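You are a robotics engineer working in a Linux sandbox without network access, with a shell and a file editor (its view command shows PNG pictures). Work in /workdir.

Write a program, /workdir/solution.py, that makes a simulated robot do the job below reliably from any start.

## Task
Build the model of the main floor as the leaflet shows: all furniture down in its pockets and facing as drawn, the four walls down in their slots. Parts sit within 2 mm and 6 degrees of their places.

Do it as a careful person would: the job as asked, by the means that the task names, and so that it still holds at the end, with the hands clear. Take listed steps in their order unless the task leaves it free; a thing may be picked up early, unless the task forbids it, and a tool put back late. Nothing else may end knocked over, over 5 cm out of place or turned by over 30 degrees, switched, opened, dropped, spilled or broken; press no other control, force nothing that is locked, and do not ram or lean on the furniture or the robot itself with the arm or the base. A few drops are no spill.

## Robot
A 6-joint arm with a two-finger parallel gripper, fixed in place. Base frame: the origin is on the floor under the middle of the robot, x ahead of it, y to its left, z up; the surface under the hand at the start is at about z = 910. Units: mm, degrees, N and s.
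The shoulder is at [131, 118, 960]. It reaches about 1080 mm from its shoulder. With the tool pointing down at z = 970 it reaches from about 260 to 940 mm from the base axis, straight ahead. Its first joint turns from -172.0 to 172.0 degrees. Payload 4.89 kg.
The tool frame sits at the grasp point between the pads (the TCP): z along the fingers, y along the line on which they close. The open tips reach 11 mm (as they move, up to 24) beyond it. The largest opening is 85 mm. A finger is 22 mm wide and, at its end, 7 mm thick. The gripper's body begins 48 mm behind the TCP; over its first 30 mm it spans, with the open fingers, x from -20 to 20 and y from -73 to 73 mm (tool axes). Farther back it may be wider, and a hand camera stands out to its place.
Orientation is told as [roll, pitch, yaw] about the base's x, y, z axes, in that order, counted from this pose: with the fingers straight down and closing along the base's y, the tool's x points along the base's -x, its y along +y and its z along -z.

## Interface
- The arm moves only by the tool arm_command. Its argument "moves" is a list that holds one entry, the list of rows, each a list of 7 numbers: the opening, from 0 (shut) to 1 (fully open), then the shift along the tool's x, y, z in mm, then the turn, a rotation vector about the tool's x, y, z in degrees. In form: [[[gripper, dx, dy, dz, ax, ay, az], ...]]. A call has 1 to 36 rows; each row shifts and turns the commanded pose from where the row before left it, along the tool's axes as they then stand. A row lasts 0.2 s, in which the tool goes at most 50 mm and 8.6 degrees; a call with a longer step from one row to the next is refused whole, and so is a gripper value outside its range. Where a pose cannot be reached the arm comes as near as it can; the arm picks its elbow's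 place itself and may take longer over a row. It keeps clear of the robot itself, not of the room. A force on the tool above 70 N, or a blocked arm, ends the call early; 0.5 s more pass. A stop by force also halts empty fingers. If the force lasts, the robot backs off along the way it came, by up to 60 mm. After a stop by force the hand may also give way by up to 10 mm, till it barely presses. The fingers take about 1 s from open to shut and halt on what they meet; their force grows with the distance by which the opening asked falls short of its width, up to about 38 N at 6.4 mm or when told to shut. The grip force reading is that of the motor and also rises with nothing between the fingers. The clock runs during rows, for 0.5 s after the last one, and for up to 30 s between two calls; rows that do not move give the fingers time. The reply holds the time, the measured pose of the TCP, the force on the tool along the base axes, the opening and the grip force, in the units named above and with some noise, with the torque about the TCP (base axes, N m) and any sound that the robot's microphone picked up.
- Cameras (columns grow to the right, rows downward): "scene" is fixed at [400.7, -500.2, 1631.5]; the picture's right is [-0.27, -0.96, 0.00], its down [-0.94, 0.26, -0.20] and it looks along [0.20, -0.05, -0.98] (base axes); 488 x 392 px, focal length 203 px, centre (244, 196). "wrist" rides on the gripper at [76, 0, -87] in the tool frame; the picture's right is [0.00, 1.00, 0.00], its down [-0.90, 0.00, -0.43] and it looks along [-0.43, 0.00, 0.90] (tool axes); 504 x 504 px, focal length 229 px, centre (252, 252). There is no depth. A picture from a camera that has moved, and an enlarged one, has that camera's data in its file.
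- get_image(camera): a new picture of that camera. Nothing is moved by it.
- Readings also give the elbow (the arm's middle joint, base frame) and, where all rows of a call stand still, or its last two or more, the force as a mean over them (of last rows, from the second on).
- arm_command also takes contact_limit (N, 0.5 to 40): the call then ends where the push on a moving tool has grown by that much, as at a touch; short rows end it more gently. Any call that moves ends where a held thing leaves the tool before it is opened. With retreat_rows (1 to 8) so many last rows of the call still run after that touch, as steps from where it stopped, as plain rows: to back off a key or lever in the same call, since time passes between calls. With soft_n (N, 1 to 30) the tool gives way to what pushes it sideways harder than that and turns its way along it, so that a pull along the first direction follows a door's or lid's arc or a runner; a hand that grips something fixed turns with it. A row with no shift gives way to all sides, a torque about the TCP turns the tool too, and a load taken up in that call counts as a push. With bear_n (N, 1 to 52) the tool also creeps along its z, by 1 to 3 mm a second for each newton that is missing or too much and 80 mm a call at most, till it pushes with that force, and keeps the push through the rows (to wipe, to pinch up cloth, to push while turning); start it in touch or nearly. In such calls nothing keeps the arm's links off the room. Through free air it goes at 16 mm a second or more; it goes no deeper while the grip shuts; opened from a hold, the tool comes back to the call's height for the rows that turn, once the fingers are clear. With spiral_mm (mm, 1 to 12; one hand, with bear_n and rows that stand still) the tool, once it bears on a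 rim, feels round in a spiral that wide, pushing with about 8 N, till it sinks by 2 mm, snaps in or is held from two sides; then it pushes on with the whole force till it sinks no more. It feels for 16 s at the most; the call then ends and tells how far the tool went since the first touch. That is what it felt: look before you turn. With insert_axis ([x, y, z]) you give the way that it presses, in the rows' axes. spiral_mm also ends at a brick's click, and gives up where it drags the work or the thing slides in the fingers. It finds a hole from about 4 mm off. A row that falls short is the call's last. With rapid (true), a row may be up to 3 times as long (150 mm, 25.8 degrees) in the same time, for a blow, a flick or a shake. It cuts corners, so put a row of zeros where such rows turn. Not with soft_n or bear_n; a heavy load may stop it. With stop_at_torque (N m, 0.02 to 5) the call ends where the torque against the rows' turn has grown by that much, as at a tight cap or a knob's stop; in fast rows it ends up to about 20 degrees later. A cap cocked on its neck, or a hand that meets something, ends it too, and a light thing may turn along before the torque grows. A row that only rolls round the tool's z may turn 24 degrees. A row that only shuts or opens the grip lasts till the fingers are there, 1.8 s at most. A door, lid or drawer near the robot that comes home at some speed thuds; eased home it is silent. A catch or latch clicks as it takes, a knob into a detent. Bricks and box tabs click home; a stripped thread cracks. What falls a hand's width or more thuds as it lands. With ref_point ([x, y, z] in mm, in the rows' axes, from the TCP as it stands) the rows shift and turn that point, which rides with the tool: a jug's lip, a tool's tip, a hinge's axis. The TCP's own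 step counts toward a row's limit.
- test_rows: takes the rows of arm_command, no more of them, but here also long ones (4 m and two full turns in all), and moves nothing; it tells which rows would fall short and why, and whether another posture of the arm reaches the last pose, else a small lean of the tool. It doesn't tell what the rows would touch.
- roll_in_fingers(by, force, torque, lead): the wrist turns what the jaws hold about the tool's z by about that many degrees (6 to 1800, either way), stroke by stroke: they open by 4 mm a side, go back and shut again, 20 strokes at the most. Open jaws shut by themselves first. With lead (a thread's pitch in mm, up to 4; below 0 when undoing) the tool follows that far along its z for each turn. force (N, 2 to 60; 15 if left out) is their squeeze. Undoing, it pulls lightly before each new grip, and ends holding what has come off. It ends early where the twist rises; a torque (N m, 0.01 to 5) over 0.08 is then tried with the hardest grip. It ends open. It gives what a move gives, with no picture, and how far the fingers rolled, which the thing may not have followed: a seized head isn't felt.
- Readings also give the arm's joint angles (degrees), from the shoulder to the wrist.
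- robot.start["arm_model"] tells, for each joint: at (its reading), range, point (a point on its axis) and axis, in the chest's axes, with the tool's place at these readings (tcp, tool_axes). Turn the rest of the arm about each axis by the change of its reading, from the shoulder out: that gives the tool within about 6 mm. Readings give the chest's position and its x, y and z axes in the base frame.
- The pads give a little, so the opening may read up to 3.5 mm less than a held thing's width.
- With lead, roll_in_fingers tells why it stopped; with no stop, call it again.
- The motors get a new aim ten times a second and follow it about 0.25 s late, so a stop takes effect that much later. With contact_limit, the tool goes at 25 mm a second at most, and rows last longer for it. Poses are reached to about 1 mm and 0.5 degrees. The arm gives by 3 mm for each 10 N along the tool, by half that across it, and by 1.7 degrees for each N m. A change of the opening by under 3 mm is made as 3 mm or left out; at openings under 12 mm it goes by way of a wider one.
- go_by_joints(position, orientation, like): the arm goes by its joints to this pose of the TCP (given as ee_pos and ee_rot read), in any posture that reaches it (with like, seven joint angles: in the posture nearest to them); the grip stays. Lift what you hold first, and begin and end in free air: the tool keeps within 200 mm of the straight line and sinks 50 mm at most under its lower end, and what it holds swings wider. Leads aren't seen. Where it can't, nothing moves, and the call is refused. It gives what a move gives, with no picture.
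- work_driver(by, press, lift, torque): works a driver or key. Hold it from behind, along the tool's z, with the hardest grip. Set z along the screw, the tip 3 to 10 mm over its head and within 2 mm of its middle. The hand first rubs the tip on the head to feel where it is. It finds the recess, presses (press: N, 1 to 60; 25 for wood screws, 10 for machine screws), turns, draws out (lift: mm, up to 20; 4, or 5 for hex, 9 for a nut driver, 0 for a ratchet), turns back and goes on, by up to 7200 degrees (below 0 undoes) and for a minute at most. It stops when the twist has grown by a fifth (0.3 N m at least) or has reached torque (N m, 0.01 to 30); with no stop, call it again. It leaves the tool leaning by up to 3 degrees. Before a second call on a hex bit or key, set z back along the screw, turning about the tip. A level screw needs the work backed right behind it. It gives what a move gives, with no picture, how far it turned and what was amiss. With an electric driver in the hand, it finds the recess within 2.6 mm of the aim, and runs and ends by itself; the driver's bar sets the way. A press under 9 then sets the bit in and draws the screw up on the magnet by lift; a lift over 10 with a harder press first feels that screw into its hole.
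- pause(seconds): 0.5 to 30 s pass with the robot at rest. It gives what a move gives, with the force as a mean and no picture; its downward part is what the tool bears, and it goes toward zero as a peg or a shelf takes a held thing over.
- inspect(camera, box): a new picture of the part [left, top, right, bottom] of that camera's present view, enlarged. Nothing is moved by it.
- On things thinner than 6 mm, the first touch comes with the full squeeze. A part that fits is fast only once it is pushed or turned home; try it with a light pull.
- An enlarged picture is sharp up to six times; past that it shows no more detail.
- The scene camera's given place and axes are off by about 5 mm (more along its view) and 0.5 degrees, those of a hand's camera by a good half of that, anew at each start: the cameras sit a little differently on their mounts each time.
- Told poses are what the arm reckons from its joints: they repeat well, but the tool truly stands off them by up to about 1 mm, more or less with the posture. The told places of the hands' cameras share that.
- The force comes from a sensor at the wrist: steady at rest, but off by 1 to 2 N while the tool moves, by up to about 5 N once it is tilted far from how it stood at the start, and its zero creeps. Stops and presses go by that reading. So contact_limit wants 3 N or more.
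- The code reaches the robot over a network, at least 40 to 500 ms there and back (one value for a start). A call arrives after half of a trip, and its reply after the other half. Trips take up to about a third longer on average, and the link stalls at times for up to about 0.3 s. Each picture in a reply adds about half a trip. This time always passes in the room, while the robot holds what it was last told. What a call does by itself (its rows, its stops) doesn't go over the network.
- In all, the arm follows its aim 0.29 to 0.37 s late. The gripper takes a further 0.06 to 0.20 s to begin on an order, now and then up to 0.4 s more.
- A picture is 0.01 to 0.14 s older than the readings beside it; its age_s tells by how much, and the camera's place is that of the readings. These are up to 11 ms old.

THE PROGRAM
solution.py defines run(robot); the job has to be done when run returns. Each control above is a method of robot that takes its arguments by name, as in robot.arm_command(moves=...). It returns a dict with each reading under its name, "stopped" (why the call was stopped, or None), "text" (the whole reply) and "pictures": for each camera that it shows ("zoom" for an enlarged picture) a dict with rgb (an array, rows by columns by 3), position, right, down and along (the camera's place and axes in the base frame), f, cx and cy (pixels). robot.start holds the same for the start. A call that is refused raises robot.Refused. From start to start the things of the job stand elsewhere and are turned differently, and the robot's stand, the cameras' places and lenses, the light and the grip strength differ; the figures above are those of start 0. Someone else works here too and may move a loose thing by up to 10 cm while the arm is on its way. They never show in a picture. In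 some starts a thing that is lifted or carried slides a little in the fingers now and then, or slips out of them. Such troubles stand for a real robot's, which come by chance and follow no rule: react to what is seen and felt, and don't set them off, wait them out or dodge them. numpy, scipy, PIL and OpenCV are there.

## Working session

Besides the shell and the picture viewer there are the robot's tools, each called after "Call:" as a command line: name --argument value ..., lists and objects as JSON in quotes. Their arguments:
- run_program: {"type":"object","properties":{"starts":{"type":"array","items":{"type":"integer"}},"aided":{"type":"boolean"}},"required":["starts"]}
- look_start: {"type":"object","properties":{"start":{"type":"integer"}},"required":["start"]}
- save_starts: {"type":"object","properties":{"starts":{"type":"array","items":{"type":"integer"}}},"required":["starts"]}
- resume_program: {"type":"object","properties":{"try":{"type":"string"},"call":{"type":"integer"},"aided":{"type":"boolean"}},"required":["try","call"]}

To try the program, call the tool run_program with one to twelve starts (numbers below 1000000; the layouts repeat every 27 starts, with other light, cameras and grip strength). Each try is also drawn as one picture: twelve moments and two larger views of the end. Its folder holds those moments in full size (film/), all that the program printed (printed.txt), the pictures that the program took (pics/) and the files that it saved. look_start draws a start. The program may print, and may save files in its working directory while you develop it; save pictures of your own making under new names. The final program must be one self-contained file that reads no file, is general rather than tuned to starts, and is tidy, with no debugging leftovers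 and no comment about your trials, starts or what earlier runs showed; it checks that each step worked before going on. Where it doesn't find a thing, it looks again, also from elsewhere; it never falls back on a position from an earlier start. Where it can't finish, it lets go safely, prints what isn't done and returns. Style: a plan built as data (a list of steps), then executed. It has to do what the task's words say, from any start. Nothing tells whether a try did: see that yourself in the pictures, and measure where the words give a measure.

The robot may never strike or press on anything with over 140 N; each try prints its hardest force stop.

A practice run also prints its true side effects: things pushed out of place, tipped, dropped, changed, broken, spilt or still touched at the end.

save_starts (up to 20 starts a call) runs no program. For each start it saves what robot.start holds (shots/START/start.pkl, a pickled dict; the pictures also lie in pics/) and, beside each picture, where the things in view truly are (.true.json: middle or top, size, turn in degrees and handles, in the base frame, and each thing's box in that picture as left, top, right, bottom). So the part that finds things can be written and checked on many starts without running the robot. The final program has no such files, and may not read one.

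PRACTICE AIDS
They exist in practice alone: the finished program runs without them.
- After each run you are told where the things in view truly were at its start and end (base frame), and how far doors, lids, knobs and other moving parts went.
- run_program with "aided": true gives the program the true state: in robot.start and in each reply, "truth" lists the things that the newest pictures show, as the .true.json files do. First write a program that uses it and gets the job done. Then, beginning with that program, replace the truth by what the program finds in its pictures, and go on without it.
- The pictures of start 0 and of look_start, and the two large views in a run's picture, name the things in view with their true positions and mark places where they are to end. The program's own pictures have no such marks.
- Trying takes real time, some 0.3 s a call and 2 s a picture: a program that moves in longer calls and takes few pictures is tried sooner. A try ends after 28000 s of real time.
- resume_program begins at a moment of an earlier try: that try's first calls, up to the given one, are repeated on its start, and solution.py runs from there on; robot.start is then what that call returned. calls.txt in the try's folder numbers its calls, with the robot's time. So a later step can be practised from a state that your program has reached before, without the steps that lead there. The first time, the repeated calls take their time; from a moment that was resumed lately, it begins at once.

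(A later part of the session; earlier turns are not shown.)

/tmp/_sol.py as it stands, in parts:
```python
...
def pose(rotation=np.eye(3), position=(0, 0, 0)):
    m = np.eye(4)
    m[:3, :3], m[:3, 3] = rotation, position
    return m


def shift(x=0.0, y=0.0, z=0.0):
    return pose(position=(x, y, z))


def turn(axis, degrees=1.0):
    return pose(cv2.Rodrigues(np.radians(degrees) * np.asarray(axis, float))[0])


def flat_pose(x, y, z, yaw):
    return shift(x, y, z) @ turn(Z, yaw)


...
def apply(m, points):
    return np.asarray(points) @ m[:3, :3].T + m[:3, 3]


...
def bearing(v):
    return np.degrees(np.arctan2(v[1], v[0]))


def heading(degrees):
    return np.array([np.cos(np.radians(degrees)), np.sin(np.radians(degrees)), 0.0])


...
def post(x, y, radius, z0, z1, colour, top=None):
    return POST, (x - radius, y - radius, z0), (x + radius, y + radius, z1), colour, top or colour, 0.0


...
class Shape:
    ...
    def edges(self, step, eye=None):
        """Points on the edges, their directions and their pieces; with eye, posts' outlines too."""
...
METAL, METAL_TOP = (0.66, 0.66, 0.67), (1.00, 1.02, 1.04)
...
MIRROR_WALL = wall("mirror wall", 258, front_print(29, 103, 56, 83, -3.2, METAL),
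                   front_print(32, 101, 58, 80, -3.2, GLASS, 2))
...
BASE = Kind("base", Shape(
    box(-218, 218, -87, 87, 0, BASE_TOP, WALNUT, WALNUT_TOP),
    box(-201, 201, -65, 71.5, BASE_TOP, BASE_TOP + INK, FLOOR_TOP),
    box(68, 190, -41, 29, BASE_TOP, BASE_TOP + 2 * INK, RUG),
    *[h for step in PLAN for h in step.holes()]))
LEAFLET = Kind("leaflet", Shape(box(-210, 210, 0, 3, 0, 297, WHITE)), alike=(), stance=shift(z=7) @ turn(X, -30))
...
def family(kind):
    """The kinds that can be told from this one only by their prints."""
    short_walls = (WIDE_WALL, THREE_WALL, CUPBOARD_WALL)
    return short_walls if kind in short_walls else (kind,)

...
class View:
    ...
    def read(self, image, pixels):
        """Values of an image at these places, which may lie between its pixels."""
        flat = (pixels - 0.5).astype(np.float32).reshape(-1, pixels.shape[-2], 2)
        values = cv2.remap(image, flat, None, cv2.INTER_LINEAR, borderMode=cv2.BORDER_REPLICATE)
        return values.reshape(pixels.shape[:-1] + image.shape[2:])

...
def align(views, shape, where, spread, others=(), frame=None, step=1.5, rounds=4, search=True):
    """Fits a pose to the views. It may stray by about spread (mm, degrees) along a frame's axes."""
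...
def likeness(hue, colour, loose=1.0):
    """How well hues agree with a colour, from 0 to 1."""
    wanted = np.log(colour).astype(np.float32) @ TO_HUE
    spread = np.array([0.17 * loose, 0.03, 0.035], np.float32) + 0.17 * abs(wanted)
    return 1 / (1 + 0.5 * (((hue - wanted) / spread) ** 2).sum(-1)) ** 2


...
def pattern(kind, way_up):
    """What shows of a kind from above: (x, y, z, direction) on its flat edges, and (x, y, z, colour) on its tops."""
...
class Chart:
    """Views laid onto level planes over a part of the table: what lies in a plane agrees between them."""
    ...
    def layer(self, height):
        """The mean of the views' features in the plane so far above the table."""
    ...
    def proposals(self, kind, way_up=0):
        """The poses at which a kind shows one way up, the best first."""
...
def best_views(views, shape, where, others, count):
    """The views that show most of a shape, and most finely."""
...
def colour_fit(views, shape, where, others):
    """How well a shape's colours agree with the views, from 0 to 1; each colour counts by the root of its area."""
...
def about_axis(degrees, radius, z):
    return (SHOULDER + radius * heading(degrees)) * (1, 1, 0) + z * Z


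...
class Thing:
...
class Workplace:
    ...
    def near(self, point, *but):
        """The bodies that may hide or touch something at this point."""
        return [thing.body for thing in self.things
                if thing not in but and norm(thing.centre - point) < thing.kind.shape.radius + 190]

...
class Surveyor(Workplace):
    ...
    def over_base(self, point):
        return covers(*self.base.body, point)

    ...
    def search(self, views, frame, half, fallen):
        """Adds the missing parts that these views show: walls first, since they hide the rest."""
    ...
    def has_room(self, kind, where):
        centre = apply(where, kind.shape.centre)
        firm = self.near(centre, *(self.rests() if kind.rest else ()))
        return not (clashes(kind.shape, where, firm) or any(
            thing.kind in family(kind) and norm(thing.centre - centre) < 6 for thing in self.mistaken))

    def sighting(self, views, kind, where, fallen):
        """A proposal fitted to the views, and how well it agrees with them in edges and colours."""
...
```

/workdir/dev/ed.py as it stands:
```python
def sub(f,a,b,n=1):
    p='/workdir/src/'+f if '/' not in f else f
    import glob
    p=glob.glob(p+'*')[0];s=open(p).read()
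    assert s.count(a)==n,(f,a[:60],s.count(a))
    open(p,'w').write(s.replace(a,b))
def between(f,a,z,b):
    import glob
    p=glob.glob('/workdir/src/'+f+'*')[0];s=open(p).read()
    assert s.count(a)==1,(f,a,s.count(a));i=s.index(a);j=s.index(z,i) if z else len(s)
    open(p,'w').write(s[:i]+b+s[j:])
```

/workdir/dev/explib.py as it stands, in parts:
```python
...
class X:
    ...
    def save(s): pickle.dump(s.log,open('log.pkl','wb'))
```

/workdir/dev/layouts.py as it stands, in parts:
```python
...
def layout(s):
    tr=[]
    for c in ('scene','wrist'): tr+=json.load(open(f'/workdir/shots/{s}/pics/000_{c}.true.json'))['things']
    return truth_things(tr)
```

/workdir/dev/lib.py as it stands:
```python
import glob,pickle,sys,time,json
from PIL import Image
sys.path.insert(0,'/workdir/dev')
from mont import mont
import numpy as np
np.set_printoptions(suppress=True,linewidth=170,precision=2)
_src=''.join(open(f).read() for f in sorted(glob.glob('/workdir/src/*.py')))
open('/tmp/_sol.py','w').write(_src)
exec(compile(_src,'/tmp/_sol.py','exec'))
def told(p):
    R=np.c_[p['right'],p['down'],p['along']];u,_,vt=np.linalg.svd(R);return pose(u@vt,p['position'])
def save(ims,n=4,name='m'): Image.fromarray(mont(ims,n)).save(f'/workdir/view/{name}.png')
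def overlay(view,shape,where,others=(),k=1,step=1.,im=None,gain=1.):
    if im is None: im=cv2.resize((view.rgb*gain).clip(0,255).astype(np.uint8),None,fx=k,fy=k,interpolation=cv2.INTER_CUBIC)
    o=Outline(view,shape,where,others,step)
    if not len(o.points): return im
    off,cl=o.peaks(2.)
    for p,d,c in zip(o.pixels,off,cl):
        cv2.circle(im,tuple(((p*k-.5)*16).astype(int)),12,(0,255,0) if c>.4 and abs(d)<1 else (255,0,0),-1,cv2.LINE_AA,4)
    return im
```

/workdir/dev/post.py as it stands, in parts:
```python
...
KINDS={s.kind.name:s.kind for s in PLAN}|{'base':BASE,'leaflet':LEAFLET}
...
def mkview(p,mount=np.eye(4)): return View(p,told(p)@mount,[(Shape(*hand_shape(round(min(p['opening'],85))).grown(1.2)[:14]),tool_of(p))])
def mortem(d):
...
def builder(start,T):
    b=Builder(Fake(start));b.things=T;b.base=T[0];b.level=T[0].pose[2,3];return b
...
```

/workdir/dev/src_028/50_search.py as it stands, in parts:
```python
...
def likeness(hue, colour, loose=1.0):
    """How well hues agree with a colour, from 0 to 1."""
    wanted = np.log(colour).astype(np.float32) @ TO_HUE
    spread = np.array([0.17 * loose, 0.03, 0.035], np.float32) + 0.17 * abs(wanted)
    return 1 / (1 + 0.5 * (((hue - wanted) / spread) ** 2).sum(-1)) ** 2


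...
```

View /workdir/view/m.png

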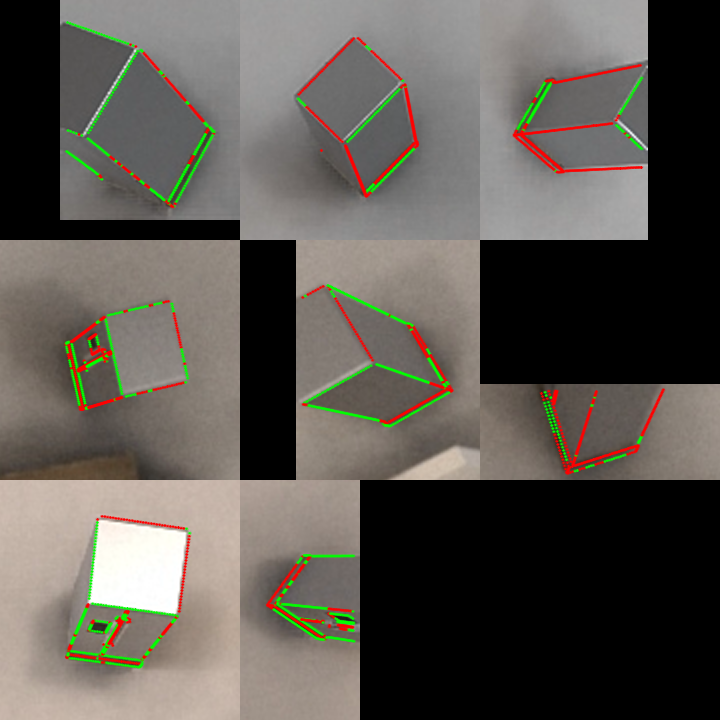

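```bash
cd /workdir; grep -H "search missing \['" runs/02[6-9]*/full.txt | cut -c1-120; ls runs | tr '\n' ' '; cat src/40_match.py | sed -n 1,110p; sed -n 1,45p src/30_models.py
```

```text
runs/027_start56/full.txt:[894 p377 4065s] search missing ['wide window wall']
runs/027_start75/full.txt:[53 p25 762s] search missing ['wide window wall']
runs/027_start75/full.txt:[529 p223 2467s] search missing ['wide window wall']
runs/027_start75/full.txt:[545 p231 2556s] search missing ['wide window wall']
runs/027_start75/full.txt:[552 p234 2617s] search missing ['wide window wall']
runs/027_start75/full.txt:[586 p251 2760s] search missing ['wide window wall']
runs/027_start75/full.txt:[620 p268 2892s] search missing ['wide window wall']
runs/027_start75/full.txt:[660 p287 3078s] search missing ['wide window wall']
runs/028_start62/full.txt:[50 p25 100s] search missing ['lamp table']
runs/028_start65/full.txt:[53 p25 132s] search missing ['wide window wall']
runs/028_start65/full.txt:[89 p42 190s] search missing ['wide window wall']
runs/028_start73/full.txt:[51 p25 126s] search missing ['wide window wall']
runs/029_start12/full.txt:[51 p25 93s] search missing ['fridge']
runs/029_start12/full.txt:[85 p42 134s] search missing ['fridge']
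runs/029_start3/full.txt:[53 p25 129s] search missing ['fridge']
runs/029_start3/full.txt:[89 p42 183s] search missing ['fridge']
runs/029_start3/full.txt:[126 p59 233s] search missing ['fridge']
runs/029_start3/full.txt:[164 p76 326s] search missing ['fridge']
runs/029_start3/full.txt:[169 p78 343s] search missing ['fridge']
runs/029_start3/full.txt:[215 p98 452s] search missing ['fridge']
runs/029_start3/full.txt:[220 p100 468s] search missing ['fridge']
runs/029_start3/full.txt:[256 p117 535s] search missing ['fridge']
runs/029_start3/full.txt:[608 p251 1473s] search missing ['fridge']
runs/029_start5/full.txt:[53 p25 134s] search missing ['fridge']
runs/029_start9/full.txt:[547 p209 1474s] search missing ['wide window wall']
002_start1 004_start6 005_start20 006_start3 007_start7 008_start0 008_start1 008_start10 008_start11 008_start13 008_start14 008_start15 008_start19 008_start21 008_start25 009_start0 010_start0 011_start0 011_start3 012_start0 013_start0 014_start0 015_start11 015_start13 016_start13 017_start11 017_start18 017_start2 018_start0 019_start1 019_start13 019_start20 020_start0 020_start11 020_start15 020_start4 021_start0 021_start11 021_start4 022_start0 022_start11 022_start15 022_start29 022_start35 022_start4 023_start29 024_start4 025_start15 026_start35 027_start55 027_start56 027_start58 027_start61 027_start62 027_start64 027_start65 027_start68 027_start73 027_start75 027_start76 027_start78 028_start56 028_start62 028_start64 028_start65 028_start68 028_start73 029_start0 029_start12 029_start3 029_start5 029_start6 029_start9 
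# ------------------------------------------------- matching models to pictures

TO_HUE = np.array([[1 / 3, 1, 0], [1 / 3, -1, 1], [1 / 3, 0, -1]], np.float32)
TABLE_SPREAD = np.array([0.25, 0.035, 0.035])
HALTON = (np.arange(1, 2001)[:, None] * np.sqrt([2, 3, 5, 7, 11, 13])) % 1 * 2 - 1


class View:
    """A picture, the pose of its camera, and the shapes of the hand that stand in it."""

    def __init__(self, picture, camera, hand=()):
        self.camera, self.hand = camera, list(hand)
        self.f, self.middle = picture["f"], np.array([picture["cx"], picture["cy"]])
        self.rgb = picture["rgb"]
        self.size = np.array(self.rgb.shape[1::-1])
        smooth = cv2.GaussianBlur(self.rgb.astype(np.float32), (0, 0), 0.7)
        self.tone = np.log(smooth + 12)
        self.slopes = [cv2.Sobel(smooth, -1, *d, scale=1 / 8) for d in ((1, 0), (0, 1))]
        relative = np.hypot(*self.slopes) / (smooth + 12)
        self.grain = max(2.5 * np.percentile(norm(relative, axis=2), 35), 0.012)

    @property
    def eye(self):
        return self.camera[:3, 3]

    @property
    def pixels(self):
        return lattice(np.arange(self.size[1]), np.arange(self.size[0]))[:, ::-1] + 0.5

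    def enlarge(self, image):
        return cv2.resize(image.astype(np.float32), tuple(self.size), interpolation=cv2.INTER_LINEAR)

    def coarse(self):
        """On a coarse grid: the tone, where the hand is not, and where the rays meet the table's level."""
        size = self.size // 8
        pixels = (lattice(np.arange(size[1]), np.arange(size[0]))[:, ::-1] + 0.5) * self.size / size
        rays = self.rays(pixels)
        spots = self.eye + rays * ((TABLE_HEIGHT - self.eye[2]) / np.minimum(rays[:, 2], -1e-3))[:, None]
        free = ndimage.minimum_filter((self.cast(self.hand, pixels)[1] < 0).reshape(size[::-1]), 3)
        return cv2.resize(self.tone, tuple(size), interpolation=cv2.INTER_AREA), free, spots.reshape(*size[::-1], 3)

    def hue(self):
        """Lightness, redness and yellowness of each pixel, against the bare table around it."""
        tone, free, spots = self.coarse
        tone = tone @ TO_HUE
        out = norm(spots[..., :2] - SHOULDER[:2], axis=2)
        plain = np.exp(-(np.hypot(*np.gradient(tone[..., 0])) / 0.04) ** 2)
        likely = (free * plain * np.where((out > 320) & (out < 1050), 1, 0.02) + 1e-6)[..., None]
        some = tone.reshape(-1, 3)[::7]
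        votes = np.exp(-(((some[:, None] - some) / TABLE_SPREAD) ** 2).sum(2)) @ likely.ravel()[::7]
        table = some[np.argmax(votes * np.exp(some[:, 0] - 4 * some[:, 2]))]
        for width in (14, 7):
            weight = likely * np.exp(-(((tone - table) / TABLE_SPREAD) ** 2).sum(2, keepdims=True))
            total, share = (ndimage.gaussian_filter(a, (width, width, 0)) for a in (weight * tone, weight))
            table = (total + 0.02 * table) / (share + 0.02)
        return self.tone @ TO_HUE - self.enlarge(table)

    def project(self, points):
        local = (points - self.eye) @ self.camera[:3, :3]
        depth = np.maximum(local[..., 2], 1.0)
        return self.middle + self.f * local[..., :2] / depth[..., None], depth

    def rays(self, pixels):
        return np.c_[(pixels - self.middle) / self.f, np.ones(len(pixels))] @ self.camera[:3, :3].T

    def holds(self, pixels, margin=2):
        return ((pixels > margin) & (pixels < self.size - margin)).all(-1)

    def read(self, image, pixels):
        """Values of an image at these places, which may lie between its pixels."""
        flat = (pixels - 0.5).astype(np.float32).reshape(-1, pixels.shape[-2], 2)
        values = cv2.remap(image, flat, None, cv2.INTER_LINEAR, borderMode=cv2.BORDER_REPLICATE)
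        return values.reshape(pixels.shape[:-1] + image.shape[2:])

    def cast(self, bodies, pixels):
        """For each pixel: depth, number of the body (-1: none), its face and its colour."""
        rays = self.rays(pixels)
        depth, body = np.full(len(rays), np.inf), np.full(len(rays), -1)
        face, colour = np.zeros(len(rays), int), np.ones((len(rays), 3))
        ways = unit(rays)
        for i, (shape, where) in enumerate(bodies):
            centre = apply(where, shape.centre) - self.eye
            near = np.flatnonzero(centre @ centre - (ways @ centre) ** 2 < shape.radius ** 2)
            if len(near):
                rotation = where[:3, :3]
                d, f = shape.cast((self.eye - where[:3, 3]) @ rotation, rays[near] @ rotation)
                first = d < depth[near]
                at = near[first]
                depth[at], body[at], face[at] = d[first], i, f[first]
                colour[at] = shape.colours[(abs(rotation[2, f[first] % 3]) > 0.7).astype(int), f[first] // 3]
        return depth, body, face, colour


class Outline:
    """The points at which a shape's edges should show in a view, and what the picture has there."""

    def __init__(self, view, shape, where, others=(), step=1.5):
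        self.view = view
        points, ways, pieces = shape.edges(step, apply(inv(where), view.eye))
        points, ways = apply(where, points), ways @ where[:3, :3].T
        pixels, depth = view.project(points)
        along = view.project(points + 0.1 * ways)[0] - pixels
        length = 10 * norm(along, axis=1) * depth / view.f      # falls to 0 for an edge seen end-on
        keep = view.holds(pixels, 3) & (length > 0.02)
        points, ways, pieces, pixels, depth, along, length = (
            a[keep] for a in (points, ways, pieces, pixels, depth, along, length))
        across = unit(along) @ [[0, 1], [-1, 0]]


# ------------------------------------------------- the kit and its leaflet

# Colours are ratios to the table top's red, green and blue, for sides and for tops.
METAL, METAL_TOP = (0.66, 0.66, 0.67), (1.00, 1.02, 1.04)
WOOD, WOOD_TOP = (0.52, 0.46, 0.38), (0.72, 0.64, 0.54)
WALNUT, WALNUT_TOP = (0.36, 0.32, 0.29), (0.66, 0.56, 0.50)
FLOOR, FLOOR_TOP = (0.50, 0.45, 0.38), (0.90, 0.82, 0.69)
CREAM, CREAM_TOP = (0.88, 0.87, 0.84), (1.14, 1.12, 1.07)
STONE, STONE_TOP = (0.62, 0.63, 0.64), (0.87, 0.88, 0.89)
CLOTH, CLOTH_TOP = (0.36, 0.36, 0.35), (0.48, 0.49, 0.49)
GLASS, GLASS_TOP = (0.75, 0.89, 0.97), (0.97, 1.14, 1.23)
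PLASTER, PLASTER_TOP = (0.95, 0.93, 0.89), (1.24, 1.22, 1.18)
FELT, SLOT, BLACK = (0.35, 0.35, 0.36), (0.20, 0.17, 0.16), (0.33, 0.34, 0.34)
RUG, AMBER, WHITE = (1.02, 1.02, 1.01), (1.13, 0.94, 0.64), (1.08, 1.09, 1.09)

TABLE_HEIGHT, WALL_HEIGHT, LEAFLET_HEIGHT = 910.0, 128.0, 270.0
INK = 0.002         # thickness given to prints
PLAY = 0.35         # between a part and each side of its pocket
BASE_TOP, POCKET_DEPTH, SLOT_DEPTH = 20.0, 6.0, 12.0


@dataclass(eq=False)
class Kind:
    """A kind of thing. Its front faces its own -y."""
    name: str
    shape: Shape
    grips: tuple = ()       # (x, y, z, the axis on which the fingers close, width)
    same: tuple = (0,)      # turns after which it looks just the same
    alike: tuple = (180,)   # turns after which it looks nearly the same
    hubs: tuple = (0,)      # about which y
    feet: int = 1           # how many of its first pieces go into the base
    rest: "Kind" = None     # the stand in which it comes
    stance: np.ndarray = field(default_factory=pose)    # how it stands over the table


def plinth(length, depth, side=WOOD, top=WOOD_TOP):
    return box(-length / 2, length / 2, -depth / 2, depth / 2, 0, 6, side, top)


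def front_print(x0, x1, z0, z1, y, colour, layer=1):
    return box(x0, x1, y - layer * INK, y, z0, z1, colour)
```

```bash
cd /workdir; cat dev/layouts.py | head -30; ls runs/*/log.pkl | tr '\n' ' '; grep -m3 -H "search\|survey" runs/02[0-9]*/full.txt runs/008*/full.txt 2>/dev/null | cut -c1-70 | head -40
```

```text
exec(open('/workdir/dev/lib.py').read())
KINDS={s.kind.name:s.kind for s in PLAN}|{'base':BASE,'leaflet':LEAFLET}
def truth_things(truth,lv=910):
    T=[];seen=set()
    for t in truth:
        key=(t['name'],tuple(t['centre']))
        if key in seen: continue
        seen.add(key)
        if 'yaw' not in t: continue
        k=None if t['name']=='model base' else KINDS.get(t['name'][6:]);W=flat_pose(*t['centre'][:2],lv,t['yaw'])
        if t['name']=='model base': T.insert(0,Thing(BASE,W))
        if k:
            if k.rest: T+=[Thing(k.rest,W),Thing(k,W@k.stance)]
            else: T.append(Thing(k,W))
        if 'leaf' in t['name']: T.append(Thing(LEAFLET,W@shift(y=-97)@LEAFLET.stance))
    return T
def layout(s):
    tr=[]
    for c in ('scene','wrist'): tr+=json.load(open(f'/workdir/shots/{s}/pics/000_{c}.true.json'))['things']
    return truth_things(tr)
runs/005_start20/log.pkl runs/006_start3/log.pkl runs/007_start7/log.pkl runs/008_start0/log.pkl runs/008_start1/log.pkl runs/008_start10/log.pkl runs/008_start11/log.pkl runs/008_start13/log.pkl runs/008_start14/log.pkl runs/008_start15/log.pkl runs/008_start19/log.pkl runs/008_start21/log.pkl runs/008_start25/log.pkl runs/009_start0/log.pkl runs/010_start0/log.pkl runs/011_start0/log.pkl runs/011_start3/log.pkl runs/012_start0/log.pkl runs/017_start11/log.pkl runs/017_start18/log.pkl runs/017_start2/log.pkl runs/018_start0/log.pkl runs/019_start1/log.pkl runs/019_start13/log.pkl runs/019_start20/log.pkl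 runs/020_start0/log.pkl runs/020_start11/log.pkl runs/020_start15/log.pkl runs/020_start4/log.pkl runs/022_start0/log.pkl runs/022_start11/log.pkl runs/022_start15/log.pkl runs/022_start29/log.pkl runs/022_start35/log.pkl runs/022_start4/log.pkl runs/023_start29/log.pkl runs/024_start4/log.pkl runs/025_start15/log.pkl runs/026_start35/log.pkl runs/027_start56/log.pkl runs/027_start61/log.pkl runs/027_start64/log.pkl runs/027_start75/log.pkl runs/027_start76/log.pkl runs/028_start56/log.pkl runs/028_start62/log.pkl runs/028_start64/log.pkl runs/028_start65/log.pkl runs/028_start68/log.pkl runs/028_start73/log.pkl runs/029_start0/log.pkl runs/029_start12/log.pkl runs/029_start3/log.pkl runs/029_start5/log.pkl runs/029_start6/log.pkl runs/029_start9/log.pkl runs/020_start0/full.txt:[51 p25 131s] search missing []
runs/020_start0/full.txt:[0 p0 131s] survey edge [-45.22 254.  ] level
runs/020_start0/full.txt:[320 p131 972s] search missing []
runs/020_start11/full.txt:[55 p25 166s] search missing ['wide window w
runs/020_start11/full.txt:[91 p42 248s] search missing ['wide window w
runs/020_start11/full.txt:[125 p59 326s] search missing []
runs/020_start15/full.txt:[53 p25 153s] search missing []
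runs/020_start15/full.txt:[0 p0 153s] survey edge [  0.15 236.  ] leve
runs/020_start15/full.txt:[96 p42 289s] search missing []
runs/020_start4/full.txt:[51 p25 150s] search missing []
runs/020_start4/full.txt:[0 p0 150s] survey edge [-45.42 203.  ] level
runs/020_start4/full.txt:[156 p69 507s] search missing []
runs/022_start0/full.txt:[51 p25 120s] search missing []
runs/022_start0/full.txt:[0 p0 120s] survey edge [-45.22 254.  ] level
runs/022_start0/full.txt:[210 p88 561s] search missing []
runs/022_start11/full.txt:[53 p25 135s] search missing ['wide window w
runs/022_start11/full.txt:[89 p42 201s] search missing ['wide window w
runs/022_start11/full.txt:[123 p59 258s] search missing []
runs/022_start15/full.txt:[52 p25 124s] search missing []
runs/022_start15/full.txt:[0 p0 124s] survey edge [  0.15 236.  ] leve
runs/022_start15/full.txt:[92 p40 234s] search missing []
runs/022_start29/full.txt:[51 p25 115s] search missing []
runs/022_start29/full.txt:[0 p0 115s] survey edge [  0.6 239. ] level 
runs/022_start35/full.txt:[52 p25 122s] search missing ['lamp table']
runs/022_start35/full.txt:[86 p42 172s] search missing []
runs/022_start35/full.txt:[0 p0 172s] survey edge [ -1.08 290.  ] leve
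runs/022_start4/full.txt:[51 p25 137s] search missing []
runs/022_start4/full.txt:[0 p0 137s] survey edge [-45.42 203.  ] level
runs/022_start4/full.txt:[69 p31 208s] search missing []
runs/027_start56/full.txt:[51 p25 735s] search missing []
runs/027_start56/full.txt:[0 p0 735s] survey edge [ -0.5 239. ] level 
runs/027_start56/full.txt:[68 p31 782s] search missing []
runs/027_start61/full.txt:[51 p25 751s] search missing []
runs/027_start61/full.txt:[0 p0 751s] survey edge [ -0.42 239.  ] leve
runs/027_start75/full.txt:[53 p25 762s] search missing ['wide window w
runs/027_start75/full.txt:[87 p42 813s] search missing []
runs/027_start75/full.txt:[0 p0 813s] survey edge [ -0.25 287.  ] leve
runs/027_start76/full.txt:[51 p25 755s] search missing []
runs/027_start76/full.txt:[0 p0 755s] survey edge [-45.42 203.  ] leve
runs/027_start76/full.txt:[192 p79 1139s] search missing []
```

```bash
cd /workdir; cat > dev/s1.py <<'EOF'
exec(open('/workdir/dev/post.py').read());exec(open('/workdir/dev/layouts.py').read().split('\n',1)[1])
import re,os
RUNS=sorted(p.split('/')[-2] for p in glob.glob('/workdir/runs/0[23]*/log.pkl') if re.search(r'/(020|022|027|028|029|03\d)_',p))
def sweep_of(d,k=0):
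    log,start,mount,T0=mortem(d);s=int(d.split('start')[1])%27
    ps=[int(m) for m in re.findall(r'p(\d+) \d+s\] search',open(f'/workdir/runs/{d}/full.txt').read())]
    views=[mkview(p,mount) for p in (log[ps[0]-14:ps[0]] if k==0 else log[ps[k-1]:ps[k]])]
    T=layout(s);lv=T0[0].pose[2,3]
    for t in T: t.pose=shift(z=lv-910)@t.pose
    if not any(t.kind is LEAFLET for t in T): T.append(T0[1])
    b=builder(start,T);b.edge=(round(b.ahead/45)*45,200.)
    return b,views
def chart(b,views): return Chart(views,shift(z=b.level)@shift(*about_axis(b.ahead,650,0))@turn(Z,b.ahead),(500,950),2.5)
if __name__=='__main__' and len(sys.argv)>1:
  for d in RUNS[int(sys.argv[1])::2]:
    b,views=sweep_of(d);ch=chart(b,views);out=[];T=b.things
    for K in [KINDS[n] for n in sys.argv[2].split(',')]:
        pr=ch.proposals(K)
        for t in [t for t in T if t.kind is K]:
            b.things=[o for o in T if o is not t]
            f=[p for p in pr if not b.over_base(p[:3,3]) and b.has_room(K,p)][:120]
            r=next((i for i,p in enumerate(f) if norm(p[:2,3]-t.pose[:2,3])<10),None)
            lk=b.sighting(views,K,f[r],False)[0] if r is not None else 0
            fl=max(b.sighting(views,K,p,False)[0] for p in [p for p in f if norm(p[:2,3]-t.pose[:2,3])>25][:6])
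            out.append(f'{K.name[:5]} r{r} {lk:.2f}/{fl:.2f}')
    print(d,'; '.join(out),flush=True)
EOF
export OMP_NUM_THREADS=1; (timeout 570 python3 dev/s1.py 0 "fridge,range,lamp table,coffee table" > /tmp/o1.txt 2>&1 & timeout 570 python3 dev/s1.py 1 "fridge,range,lamp table,coffee table" > /tmp/o2.txt 2>&1; wait); cat /tmp/o1.txt /tmp/o2.txt | sort
```

```text
                                         ~~^^^
            ~~~~~~~~^^^
    b,views=sweep_of(d);ch=chart(b,views);out=[];T=b.things
    views=[mkview(p,mount) for p in (log[ps[0]-14:ps[0]] if k==0 else log[ps[k-1]:ps[k]])]
  File "/workdir/dev/s1.py", line 16, in <module>
  File "/workdir/dev/s1.py", line 7, in sweep_of
020_start0 fridg r0 0.65/0.19; range r0 0.48/0.23; lamp  r0 0.61/0.04; coffe r0 0.65/0.27
020_start11 fridg r0 0.60/0.00; range r0 0.62/0.09; lamp  r0 0.58/0.09; coffe r0 0.65/0.17
020_start15 fridg r0 0.69/0.10; range r0 0.71/0.00; lamp  r0 0.67/0.21; coffe r0 0.68/0.20
020_start4 fridg r0 0.69/0.16; range r0 0.61/0.23; lamp  r0 0.64/0.20; coffe r0 0.65/0.28
022_start0 fridg r0 0.63/0.15; range r0 0.48/0.14; lamp  r0 0.60/0.04; coffe r0 0.65/0.32
022_start11 fridg r0 0.61/0.00; range r0 0.61/0.00; lamp  r0 0.59/0.00; coffe r0 0.67/0.24
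022_start15 fridg r0 0.63/0.14; range r0 0.70/0.00; lamp  r0 0.70/0.13; coffe r0 0.66/0.41
022_start29 fridg r0 0.69/0.00; range r0 0.62/0.14; lamp  r0 0.66/0.06; coffe r0 0.72/0.17
022_start35 fridg r0 0.64/0.00; range r0 0.65/0.16; coffe r0 0.66/0.30
022_start4 fridg r0 0.68/0.18; range r0 0.60/0.23; lamp  r0 0.60/0.19; coffe r0 0.63/0.29
027_start56 fridg r0 0.70/0.01; range r0 0.61/0.16; lamp  r0 0.71/0.10; coffe r0 0.72/0.16
027_start61 fridg r0 0.68/0.14; range r0 0.67/0.12; lamp  r0 0.68/0.17; coffe r0 0.63/0.20
027_start75 fridg r0 0.62/0.00; range r0 0.57/0.25; lamp  r0 0.60/0.10; coffe r0 0.60/0.23
028_start56 fridg r0 0.69/0.01; range r0 0.61/0.17; lamp  r0 0.70/0.00; coffe r0 0.72/0.18
028_start64 fridg r0 0.59/0.15; range r0 0.55/0.22; lamp  r0 0.56/0.19; coffe r0 0.58/0.15
028_start68 fridg r0 0.60/0.00; range r0 0.55/0.15; lamp  r0 0.66/0.00; coffe r0 0.64/0.30
029_start0 fridg r0 0.64/0.15; range r0 0.42/0.14; lamp  r0 0.61/0.05; coffe r0 0.65/0.27
029_start3 fridg r37 0.72/0.00; range r0 0.71/0.00; lamp  r0 0.63/0.15; coffe r0 0.66/0.21
029_start6 fridg r0 0.66/0.07; range r0 0.71/0.00; lamp  r0 0.65/0.08; coffe r0 0.76/0.31
IndexError: list index out of range
Traceback (most recent call last):
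```

```bash
cd /workdir; sed -i "s/^def sweep_of/RUNS=[d for d in RUNS if 'search' in open(f'\/workdir\/runs\/{d}\/full.txt').read()]\ndef sweep_of/" dev/s1.py; cat > /tmp/f2.py <<'EOF'
import sys;sys.argv=sys.argv[:1]
exec(open('/workdir/dev/s1.py').read())
K=KINDS['fridge'];edges,tops=pattern(K,0);print(np.unique(edges[:,2].round(),return_counts=True),np.unique(tops[:,2].round(),return_counts=True))
ims=[]
for d,k in (('029_start3',0),('029_start3',1),('029_start3',2),('029_start5',0),('029_start12',0),('029_start12',1),('028_start56',0),('029_start6',0)):
    b,views=sweep_of(d,k);ch=chart(b,views);t=[t for t in b.things if t.kind is K][0];W=inv(ch.corner)@t.pose;yaw=bearing(W[:,0])
    def at(p): 
        q=apply(W,p[:3]);return ch.layer(round(p[2]))[:,int(round(q[1]/2.5)),int(round(q[0]/2.5))]
    e=np.array([at(p)[3:5]@heading(2*(p[3]+yaw))[:2] for p in edges]);c=np.array([likeness(at(p)[:3],p[3:])*at(p)[5] for p in tops])
    print(d,k,'edge top %.2f low %.2f'%(e[edges[:,2]>70].mean(),e[edges[:,2]<10].mean()),'all %.2f colour %.2f'%(e.mean(),c.mean()),np.mean([at(p) for p in tops],0))
    c=(W[:2,3]/2.5).astype(int)
    for h in (0,75):
        L=ch.layer(h)[:,c[1]-25:c[1]+25,c[0]-25:c[0]+25];ims.append(cv2.resize(np.dstack([(L[0]*150+128)]*3).clip(0,255).astype(np.uint8),(150,150)))
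save(ims,8)
EOF
OMP_NUM_THREADS=1 python3 /tmp/f2.py
```

```text
(array([ 0.,  6., 42., 56., 75.]), array([11, 22,  2,  2, 23])) (array([75.]), array([30]))
029_start3 0 edge top 0.83 low 0.27 all 0.48 colour 0.10 [-0.33 -0.   -0.01 -0.07  0.04  0.98]
029_start3 1 edge top 0.81 low 0.31 all 0.48 colour 0.09 [-0.34 -0.   -0.   -0.1   0.05  0.98]
029_start3 2 edge top 0.88 low 0.31 all 0.53 colour 0.04 [-0.45  0.01  0.   -0.14  0.03  0.96]
029_start5 0 edge top 0.60 low 0.17 all 0.35 colour 0.48 [-0.12 -0.01 -0.01 -0.03  0.03  0.98]
029_start12 0 edge top 0.77 low 0.22 all 0.44 colour 0.21 [ 0.25 -0.05 -0.04 -0.08  0.07  0.99]
029_start12 1 edge top 0.87 low 0.21 all 0.48 colour 0.07 [ 0.3  -0.08 -0.05 -0.07  0.02  0.98]
028_start56 0 edge top 0.70 low 0.18 all 0.37 colour 0.89 [ 0.06 -0.02 -0.02 -0.05  0.07  0.99]
029_start6 0 edge top 0.86 low 0.16 all 0.44 colour 0.52 [-0.13 -0.01 -0.01 -0.06 -0.05  0.98]
```

View /workdir/view/m.png

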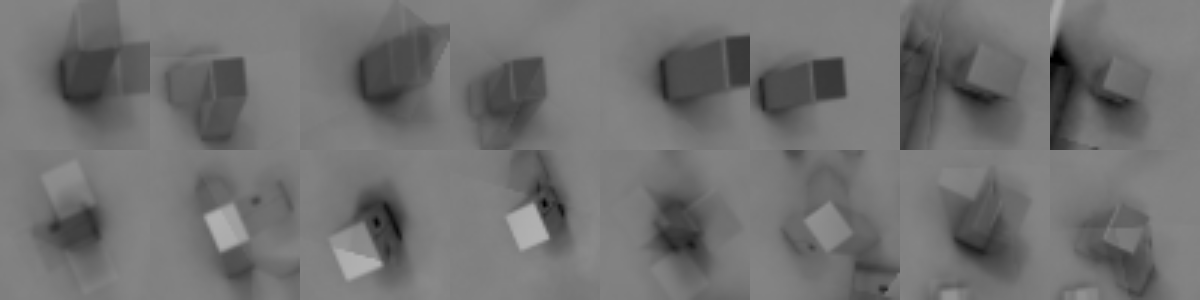

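```bash
cd /workdir; python3 - <<'EOF'
exec(open('/workdir/dev/ed.py').read())
sub('50','''    spread = np.array([0.17 * loose, 0.03, 0.035], np.float32) + 0.17 * abs(wanted)
''','''    glossy = np.isclose(colour, METAL_TOP).all(-1, keepdims=True)   # it mirrors a lamp or a dark ceiling
    spread = np.float32((0.17 * loose, 0.03, 0.035)) + 0.17 * abs(wanted) + glossy * np.float32((0.4, 0.04, 0.02))
''')
EOF
cat > /tmp/f3.py <<'EOF'
import sys;sys.argv=sys.argv[:1]
exec(open('/workdir/dev/s1.py').read())
ims=[]
for d,k,kn in (('028_start65',0,'wide window wall'),('028_start65',1,'wide window wall'),('028_start73',0,'wide window wall'),('027_start75',0,'wide window wall'),('028_start62',0,'lamp table'),('029_start3',0,'fridge'),('029_start12',1,'fridge'),('029_start5',0,'fridge')):
    b,views=sweep_of(d,k);ch=chart(b,views);K=KINDS[kn];T=b.things
    b.things=[t for t in T if t.kind in (BASE,LEAFLET) or t.kind in (MIRROR_WALL.rest,*family(MIRROR_WALL))] if K.rest else [t for t in T if t.kind is not K]
    f=[p for p in ch.proposals(K) if not b.over_base(p[:3,3]) and b.has_room(K,p)][:8]
    print(d,k,[(t.kind.name[:5],*t.pose[:2,3].round().tolist(),round(bearing(t.pose[:,0]))) for t in T if t.kind in family(K)])
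    for p in f[:6]:
        s,t=b.sighting(views,K,p,False);print('    ',p[:2,3].round(),round(bearing(p[:,0])),'%.2f'%s,t.kind.name,t.pose[:2,3].round(),round(bearing(t.pose[:,0])))
EOF
OMP_NUM_THREADS=1 python3 /tmp/f3.py
```

```text
028_start65 0 [('cupbo', 542.0, -560.0, -131), ('wide ', 604.0, -330.0, -33)]
     [ 172. -728.] -48 0.69 three window wall [ 172. -726.] -48
     [ -180. -1033.] 44 0.21 wide window wall [ -193. -1050.] 45
     [-286. -923.] 52 0.15 wide window wall [-286. -925.] 51
     [-278. -916.] 48 0.21 wide window wall [-295. -928.] 45
     [-326. -891.] 48 0.16 cupboard wall [-334. -901.] -131
     [ -318. -1099.] 44 0.26 wide window wall [ -280. -1058.] 43
028_start65 1 [('cupbo', 542.0, -560.0, -131), ('wide ', 604.0, -330.0, -33)]
     [ 542. -560.] 48 0.86 cupboard wall [ 542. -559.] -131
     [ 172. -728.] -48 0.66 three window wall [ 172. -726.] -48
     [-544. -699.] 9 0.27 cupboard wall [-552. -700.] 7
     [ -310. -1030.] 48 0.18 cupboard wall [-263. -981.] -132
     [ -330. -1015.] 48 0.20 wide window wall [ -332. -1016.] 46
     [ -298. -1046.] 55 0.13 wide window wall [ -320. -1077.] 55
028_start73 0 [('cupbo', 835.0, 21.0, -104), ('wide ', 622.0, 162.0, 19), ('three', 663.0, -413.0, -3)]
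     [ 663. -411.] -3 0.69 three window wall [ 662. -413.] -3
     [ 664. -808.] 1 0.25 cupboard wall [ 664. -809.] 0
     [ 651. -808.] 5 0.21 cupboard wall [ 591. -809.] 4
     [833.  25.] 78 0.74 cupboard wall [833.  22.] -104
     [ 589. -809.] 9 0.17 cupboard wall [ 588. -807.] 8
     [ 597. -914.] 93 0.18 wide window wall [ 598. -918.] 93
027_start75 0 [('cupbo', 909.0, -48.0, -74), ('wide ', 809.0, 145.0, -5)]
     [810. 145.] -4 0.69 wide window wall [809. 144.] -5
     [911. -50.] 100 0.37 cupboard wall [913. -55.] 103
     [ 561. -921.] 88 0.19 cupboard wall [ 564. -935.] 90
     [ 561. -952.] 88 0.21 cupboard wall [ 564. -952.] 89
     [ 562. -903.] 88 0.18 cupboard wall [ 564. -950.] 90
     [828. 144.] -4 0.69 wide window wall [809. 144.] -5
028_start62 0 []
     [ 867. -488.] 65 0.29 lamp table [ 867. -488.] 66
     [1055.  301.] -2 0.00 lamp table [1055.  301.] -2
     [1164.   56.] 9 0.00 lamp table [1164.   56.] 9
     [1121.  -14.] -2 0.00 lamp table [1121.  -14.] -2
     [1140.   -4.] 9 0.00 lamp table [1140.   -4.] 9
     [1050.  269.] -2 0.00 lamp table [1050.  269.] -2
029_start3 0 [('fridg', 954.0, -354.0, 82)]
     [1075.  122.] -67 0.00 fridge [1075.  122.] -67
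     [ 955. -355.] 84 0.82 fridge [ 956. -353.] 82
     [1065.  157.] 107 0.00 fridge [1065.  157.] 107
     [1024.  332.] -90 0.00 fridge [1024.  332.] -90
     [999. 389.] 14 0.00 fridge [999. 389.] 14
     [1080.  109.] 107 0.00 fridge [1080.  109.] 107
029_start12 1 [('fridg', 503.0, -118.0, 69)]
     [483. -98.] -119 0.15 fridge [486. -97.] -118
     [1169.  290.] 90 0.00 fridge [1169.  290.] 90
     [1154.  369.] 79 0.00 fridge [1154.  369.] 79
     [1116.  294.] 171 0.00 fridge [1116.  294.] 171
     [1151.  289.] 90 0.00 fridge [1151.  289.] 90
     [1107.  326.] 90 0.00 fridge [1107.  326.] 90
029_start5 0 [('fridg', 940.0, -346.0, -174)]
     [1143.  -92.] -8 0.00 fridge [1143.  -92.] -8
     [1109.  -84.] 166 0.00 fridge [1109.  -84.] 166
     [ 940. -345.] -171 0.27 fridge [ 941. -346.] -172
     [1076.  -81.] -8 0.00 fridge [1076.  -81.] -8
     [1067.  169.] 166 0.00 fridge [1067.  169.] 166
     [1032.  -70.] 85 0.05 fridge [1032.  -74.] 85
```

```bash
cd /workdir; cat > /tmp/f4.py <<'EOF'
import sys;sys.argv=sys.argv[:1]
exec(open('/workdir/dev/s1.py').read())
ims=[]
for d,k,kn in (('028_start65',0,'wide window wall'),('028_start65',1,'wide window wall'),('028_start73',0,'wide window wall'),('028_start62',0,'lamp table'),('029_start12',1,'fridge'),('029_start5',0,'fridge')):
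    b,views=sweep_of(d,k);ch=chart(b,views);K=KINDS[kn];T=b.things
    t=([t for t in T if t.kind is K] or [Thing(K,flat_pose(867,-488,b.level,66))])[0];b.things=[o for o in T if o is not t and not (o.kind is K.rest and norm(o.centre-t.centre)<80)]
    pr=ch.proposals(K);near=[(i,p) for i,p in enumerate(pr) if norm(p[:2,3]-t.pose[:2,3])<25]
    print(d,k,t.pose[:2,3],[(i,p[:2,3].round().tolist(),round(bearing(p[:,0])),b.has_room(K,p)) for i,p in near[:3]],'at truth %.2f'%b.sighting(views,K,t.pose,False)[0])
    bv=best_views(views,K.shape,t.pose,b.near(t.centre),3);row=[]
    m=align(bv,K.shape,t.pose,(2,2,.3,0,0,2),b.near(t.centre),step=K.shape.radius/15);print('    ',len(bv),m.support,m.count,colour_fit(bv,K.shape,m.pose,b.near(t.centre)))
    for v in bv:
        im=overlay(v,K.shape,m.pose,b.near(t.centre));row.append(cv2.resize(im,(220,220),interpolation=cv2.INTER_AREA))
    ims+=(row+[row[0]*0]*3)[:3]
save(ims,6)
EOF
OMP_NUM_THREADS=1 python3 /tmp/f4.py
```

```text
028_start65 0 [ 604. -330.] [(29, [605.0, -332.0], -37, True)] at truth 0.72
     3 0.7418189588582458 349.34349404989166 0.4633506606422016
028_start65 1 [ 604. -330.] [(27, [604.0, -330.0], -33, True)] at truth 0.66
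     3 0.7468457862155251 311.1833674535653 0.3558857913495883
028_start73 0 [622. 162.] [(47, [620.0, 161.0], 16, True)] at truth 0.61
     3 0.6146372341267573 265.24158877996746 0.34776906727688894
028_start62 0 [ 867. -488.] [(0, [867.0, -488.0], 65, True), (56, [862.0, -505.0], 76, True), (80, [844.0, -487.0], -2, True)] at truth 0.29
     1 0.6352886133669514 34.43490302454364 0.4713145315176022
029_start12 1 [ 503. -118.] [(13, [504.0, -119.0], 67, True)] at truth 0.54
     2 0.6142915664707524 162.47000000000003 0.41281138136402334
029_start5 0 [ 940. -346.] [(2, [940.0, -345.0], -171, True)] at truth 0.26
     1 0.5379410494303293 32.95237474172664 0.6395122245727618
```

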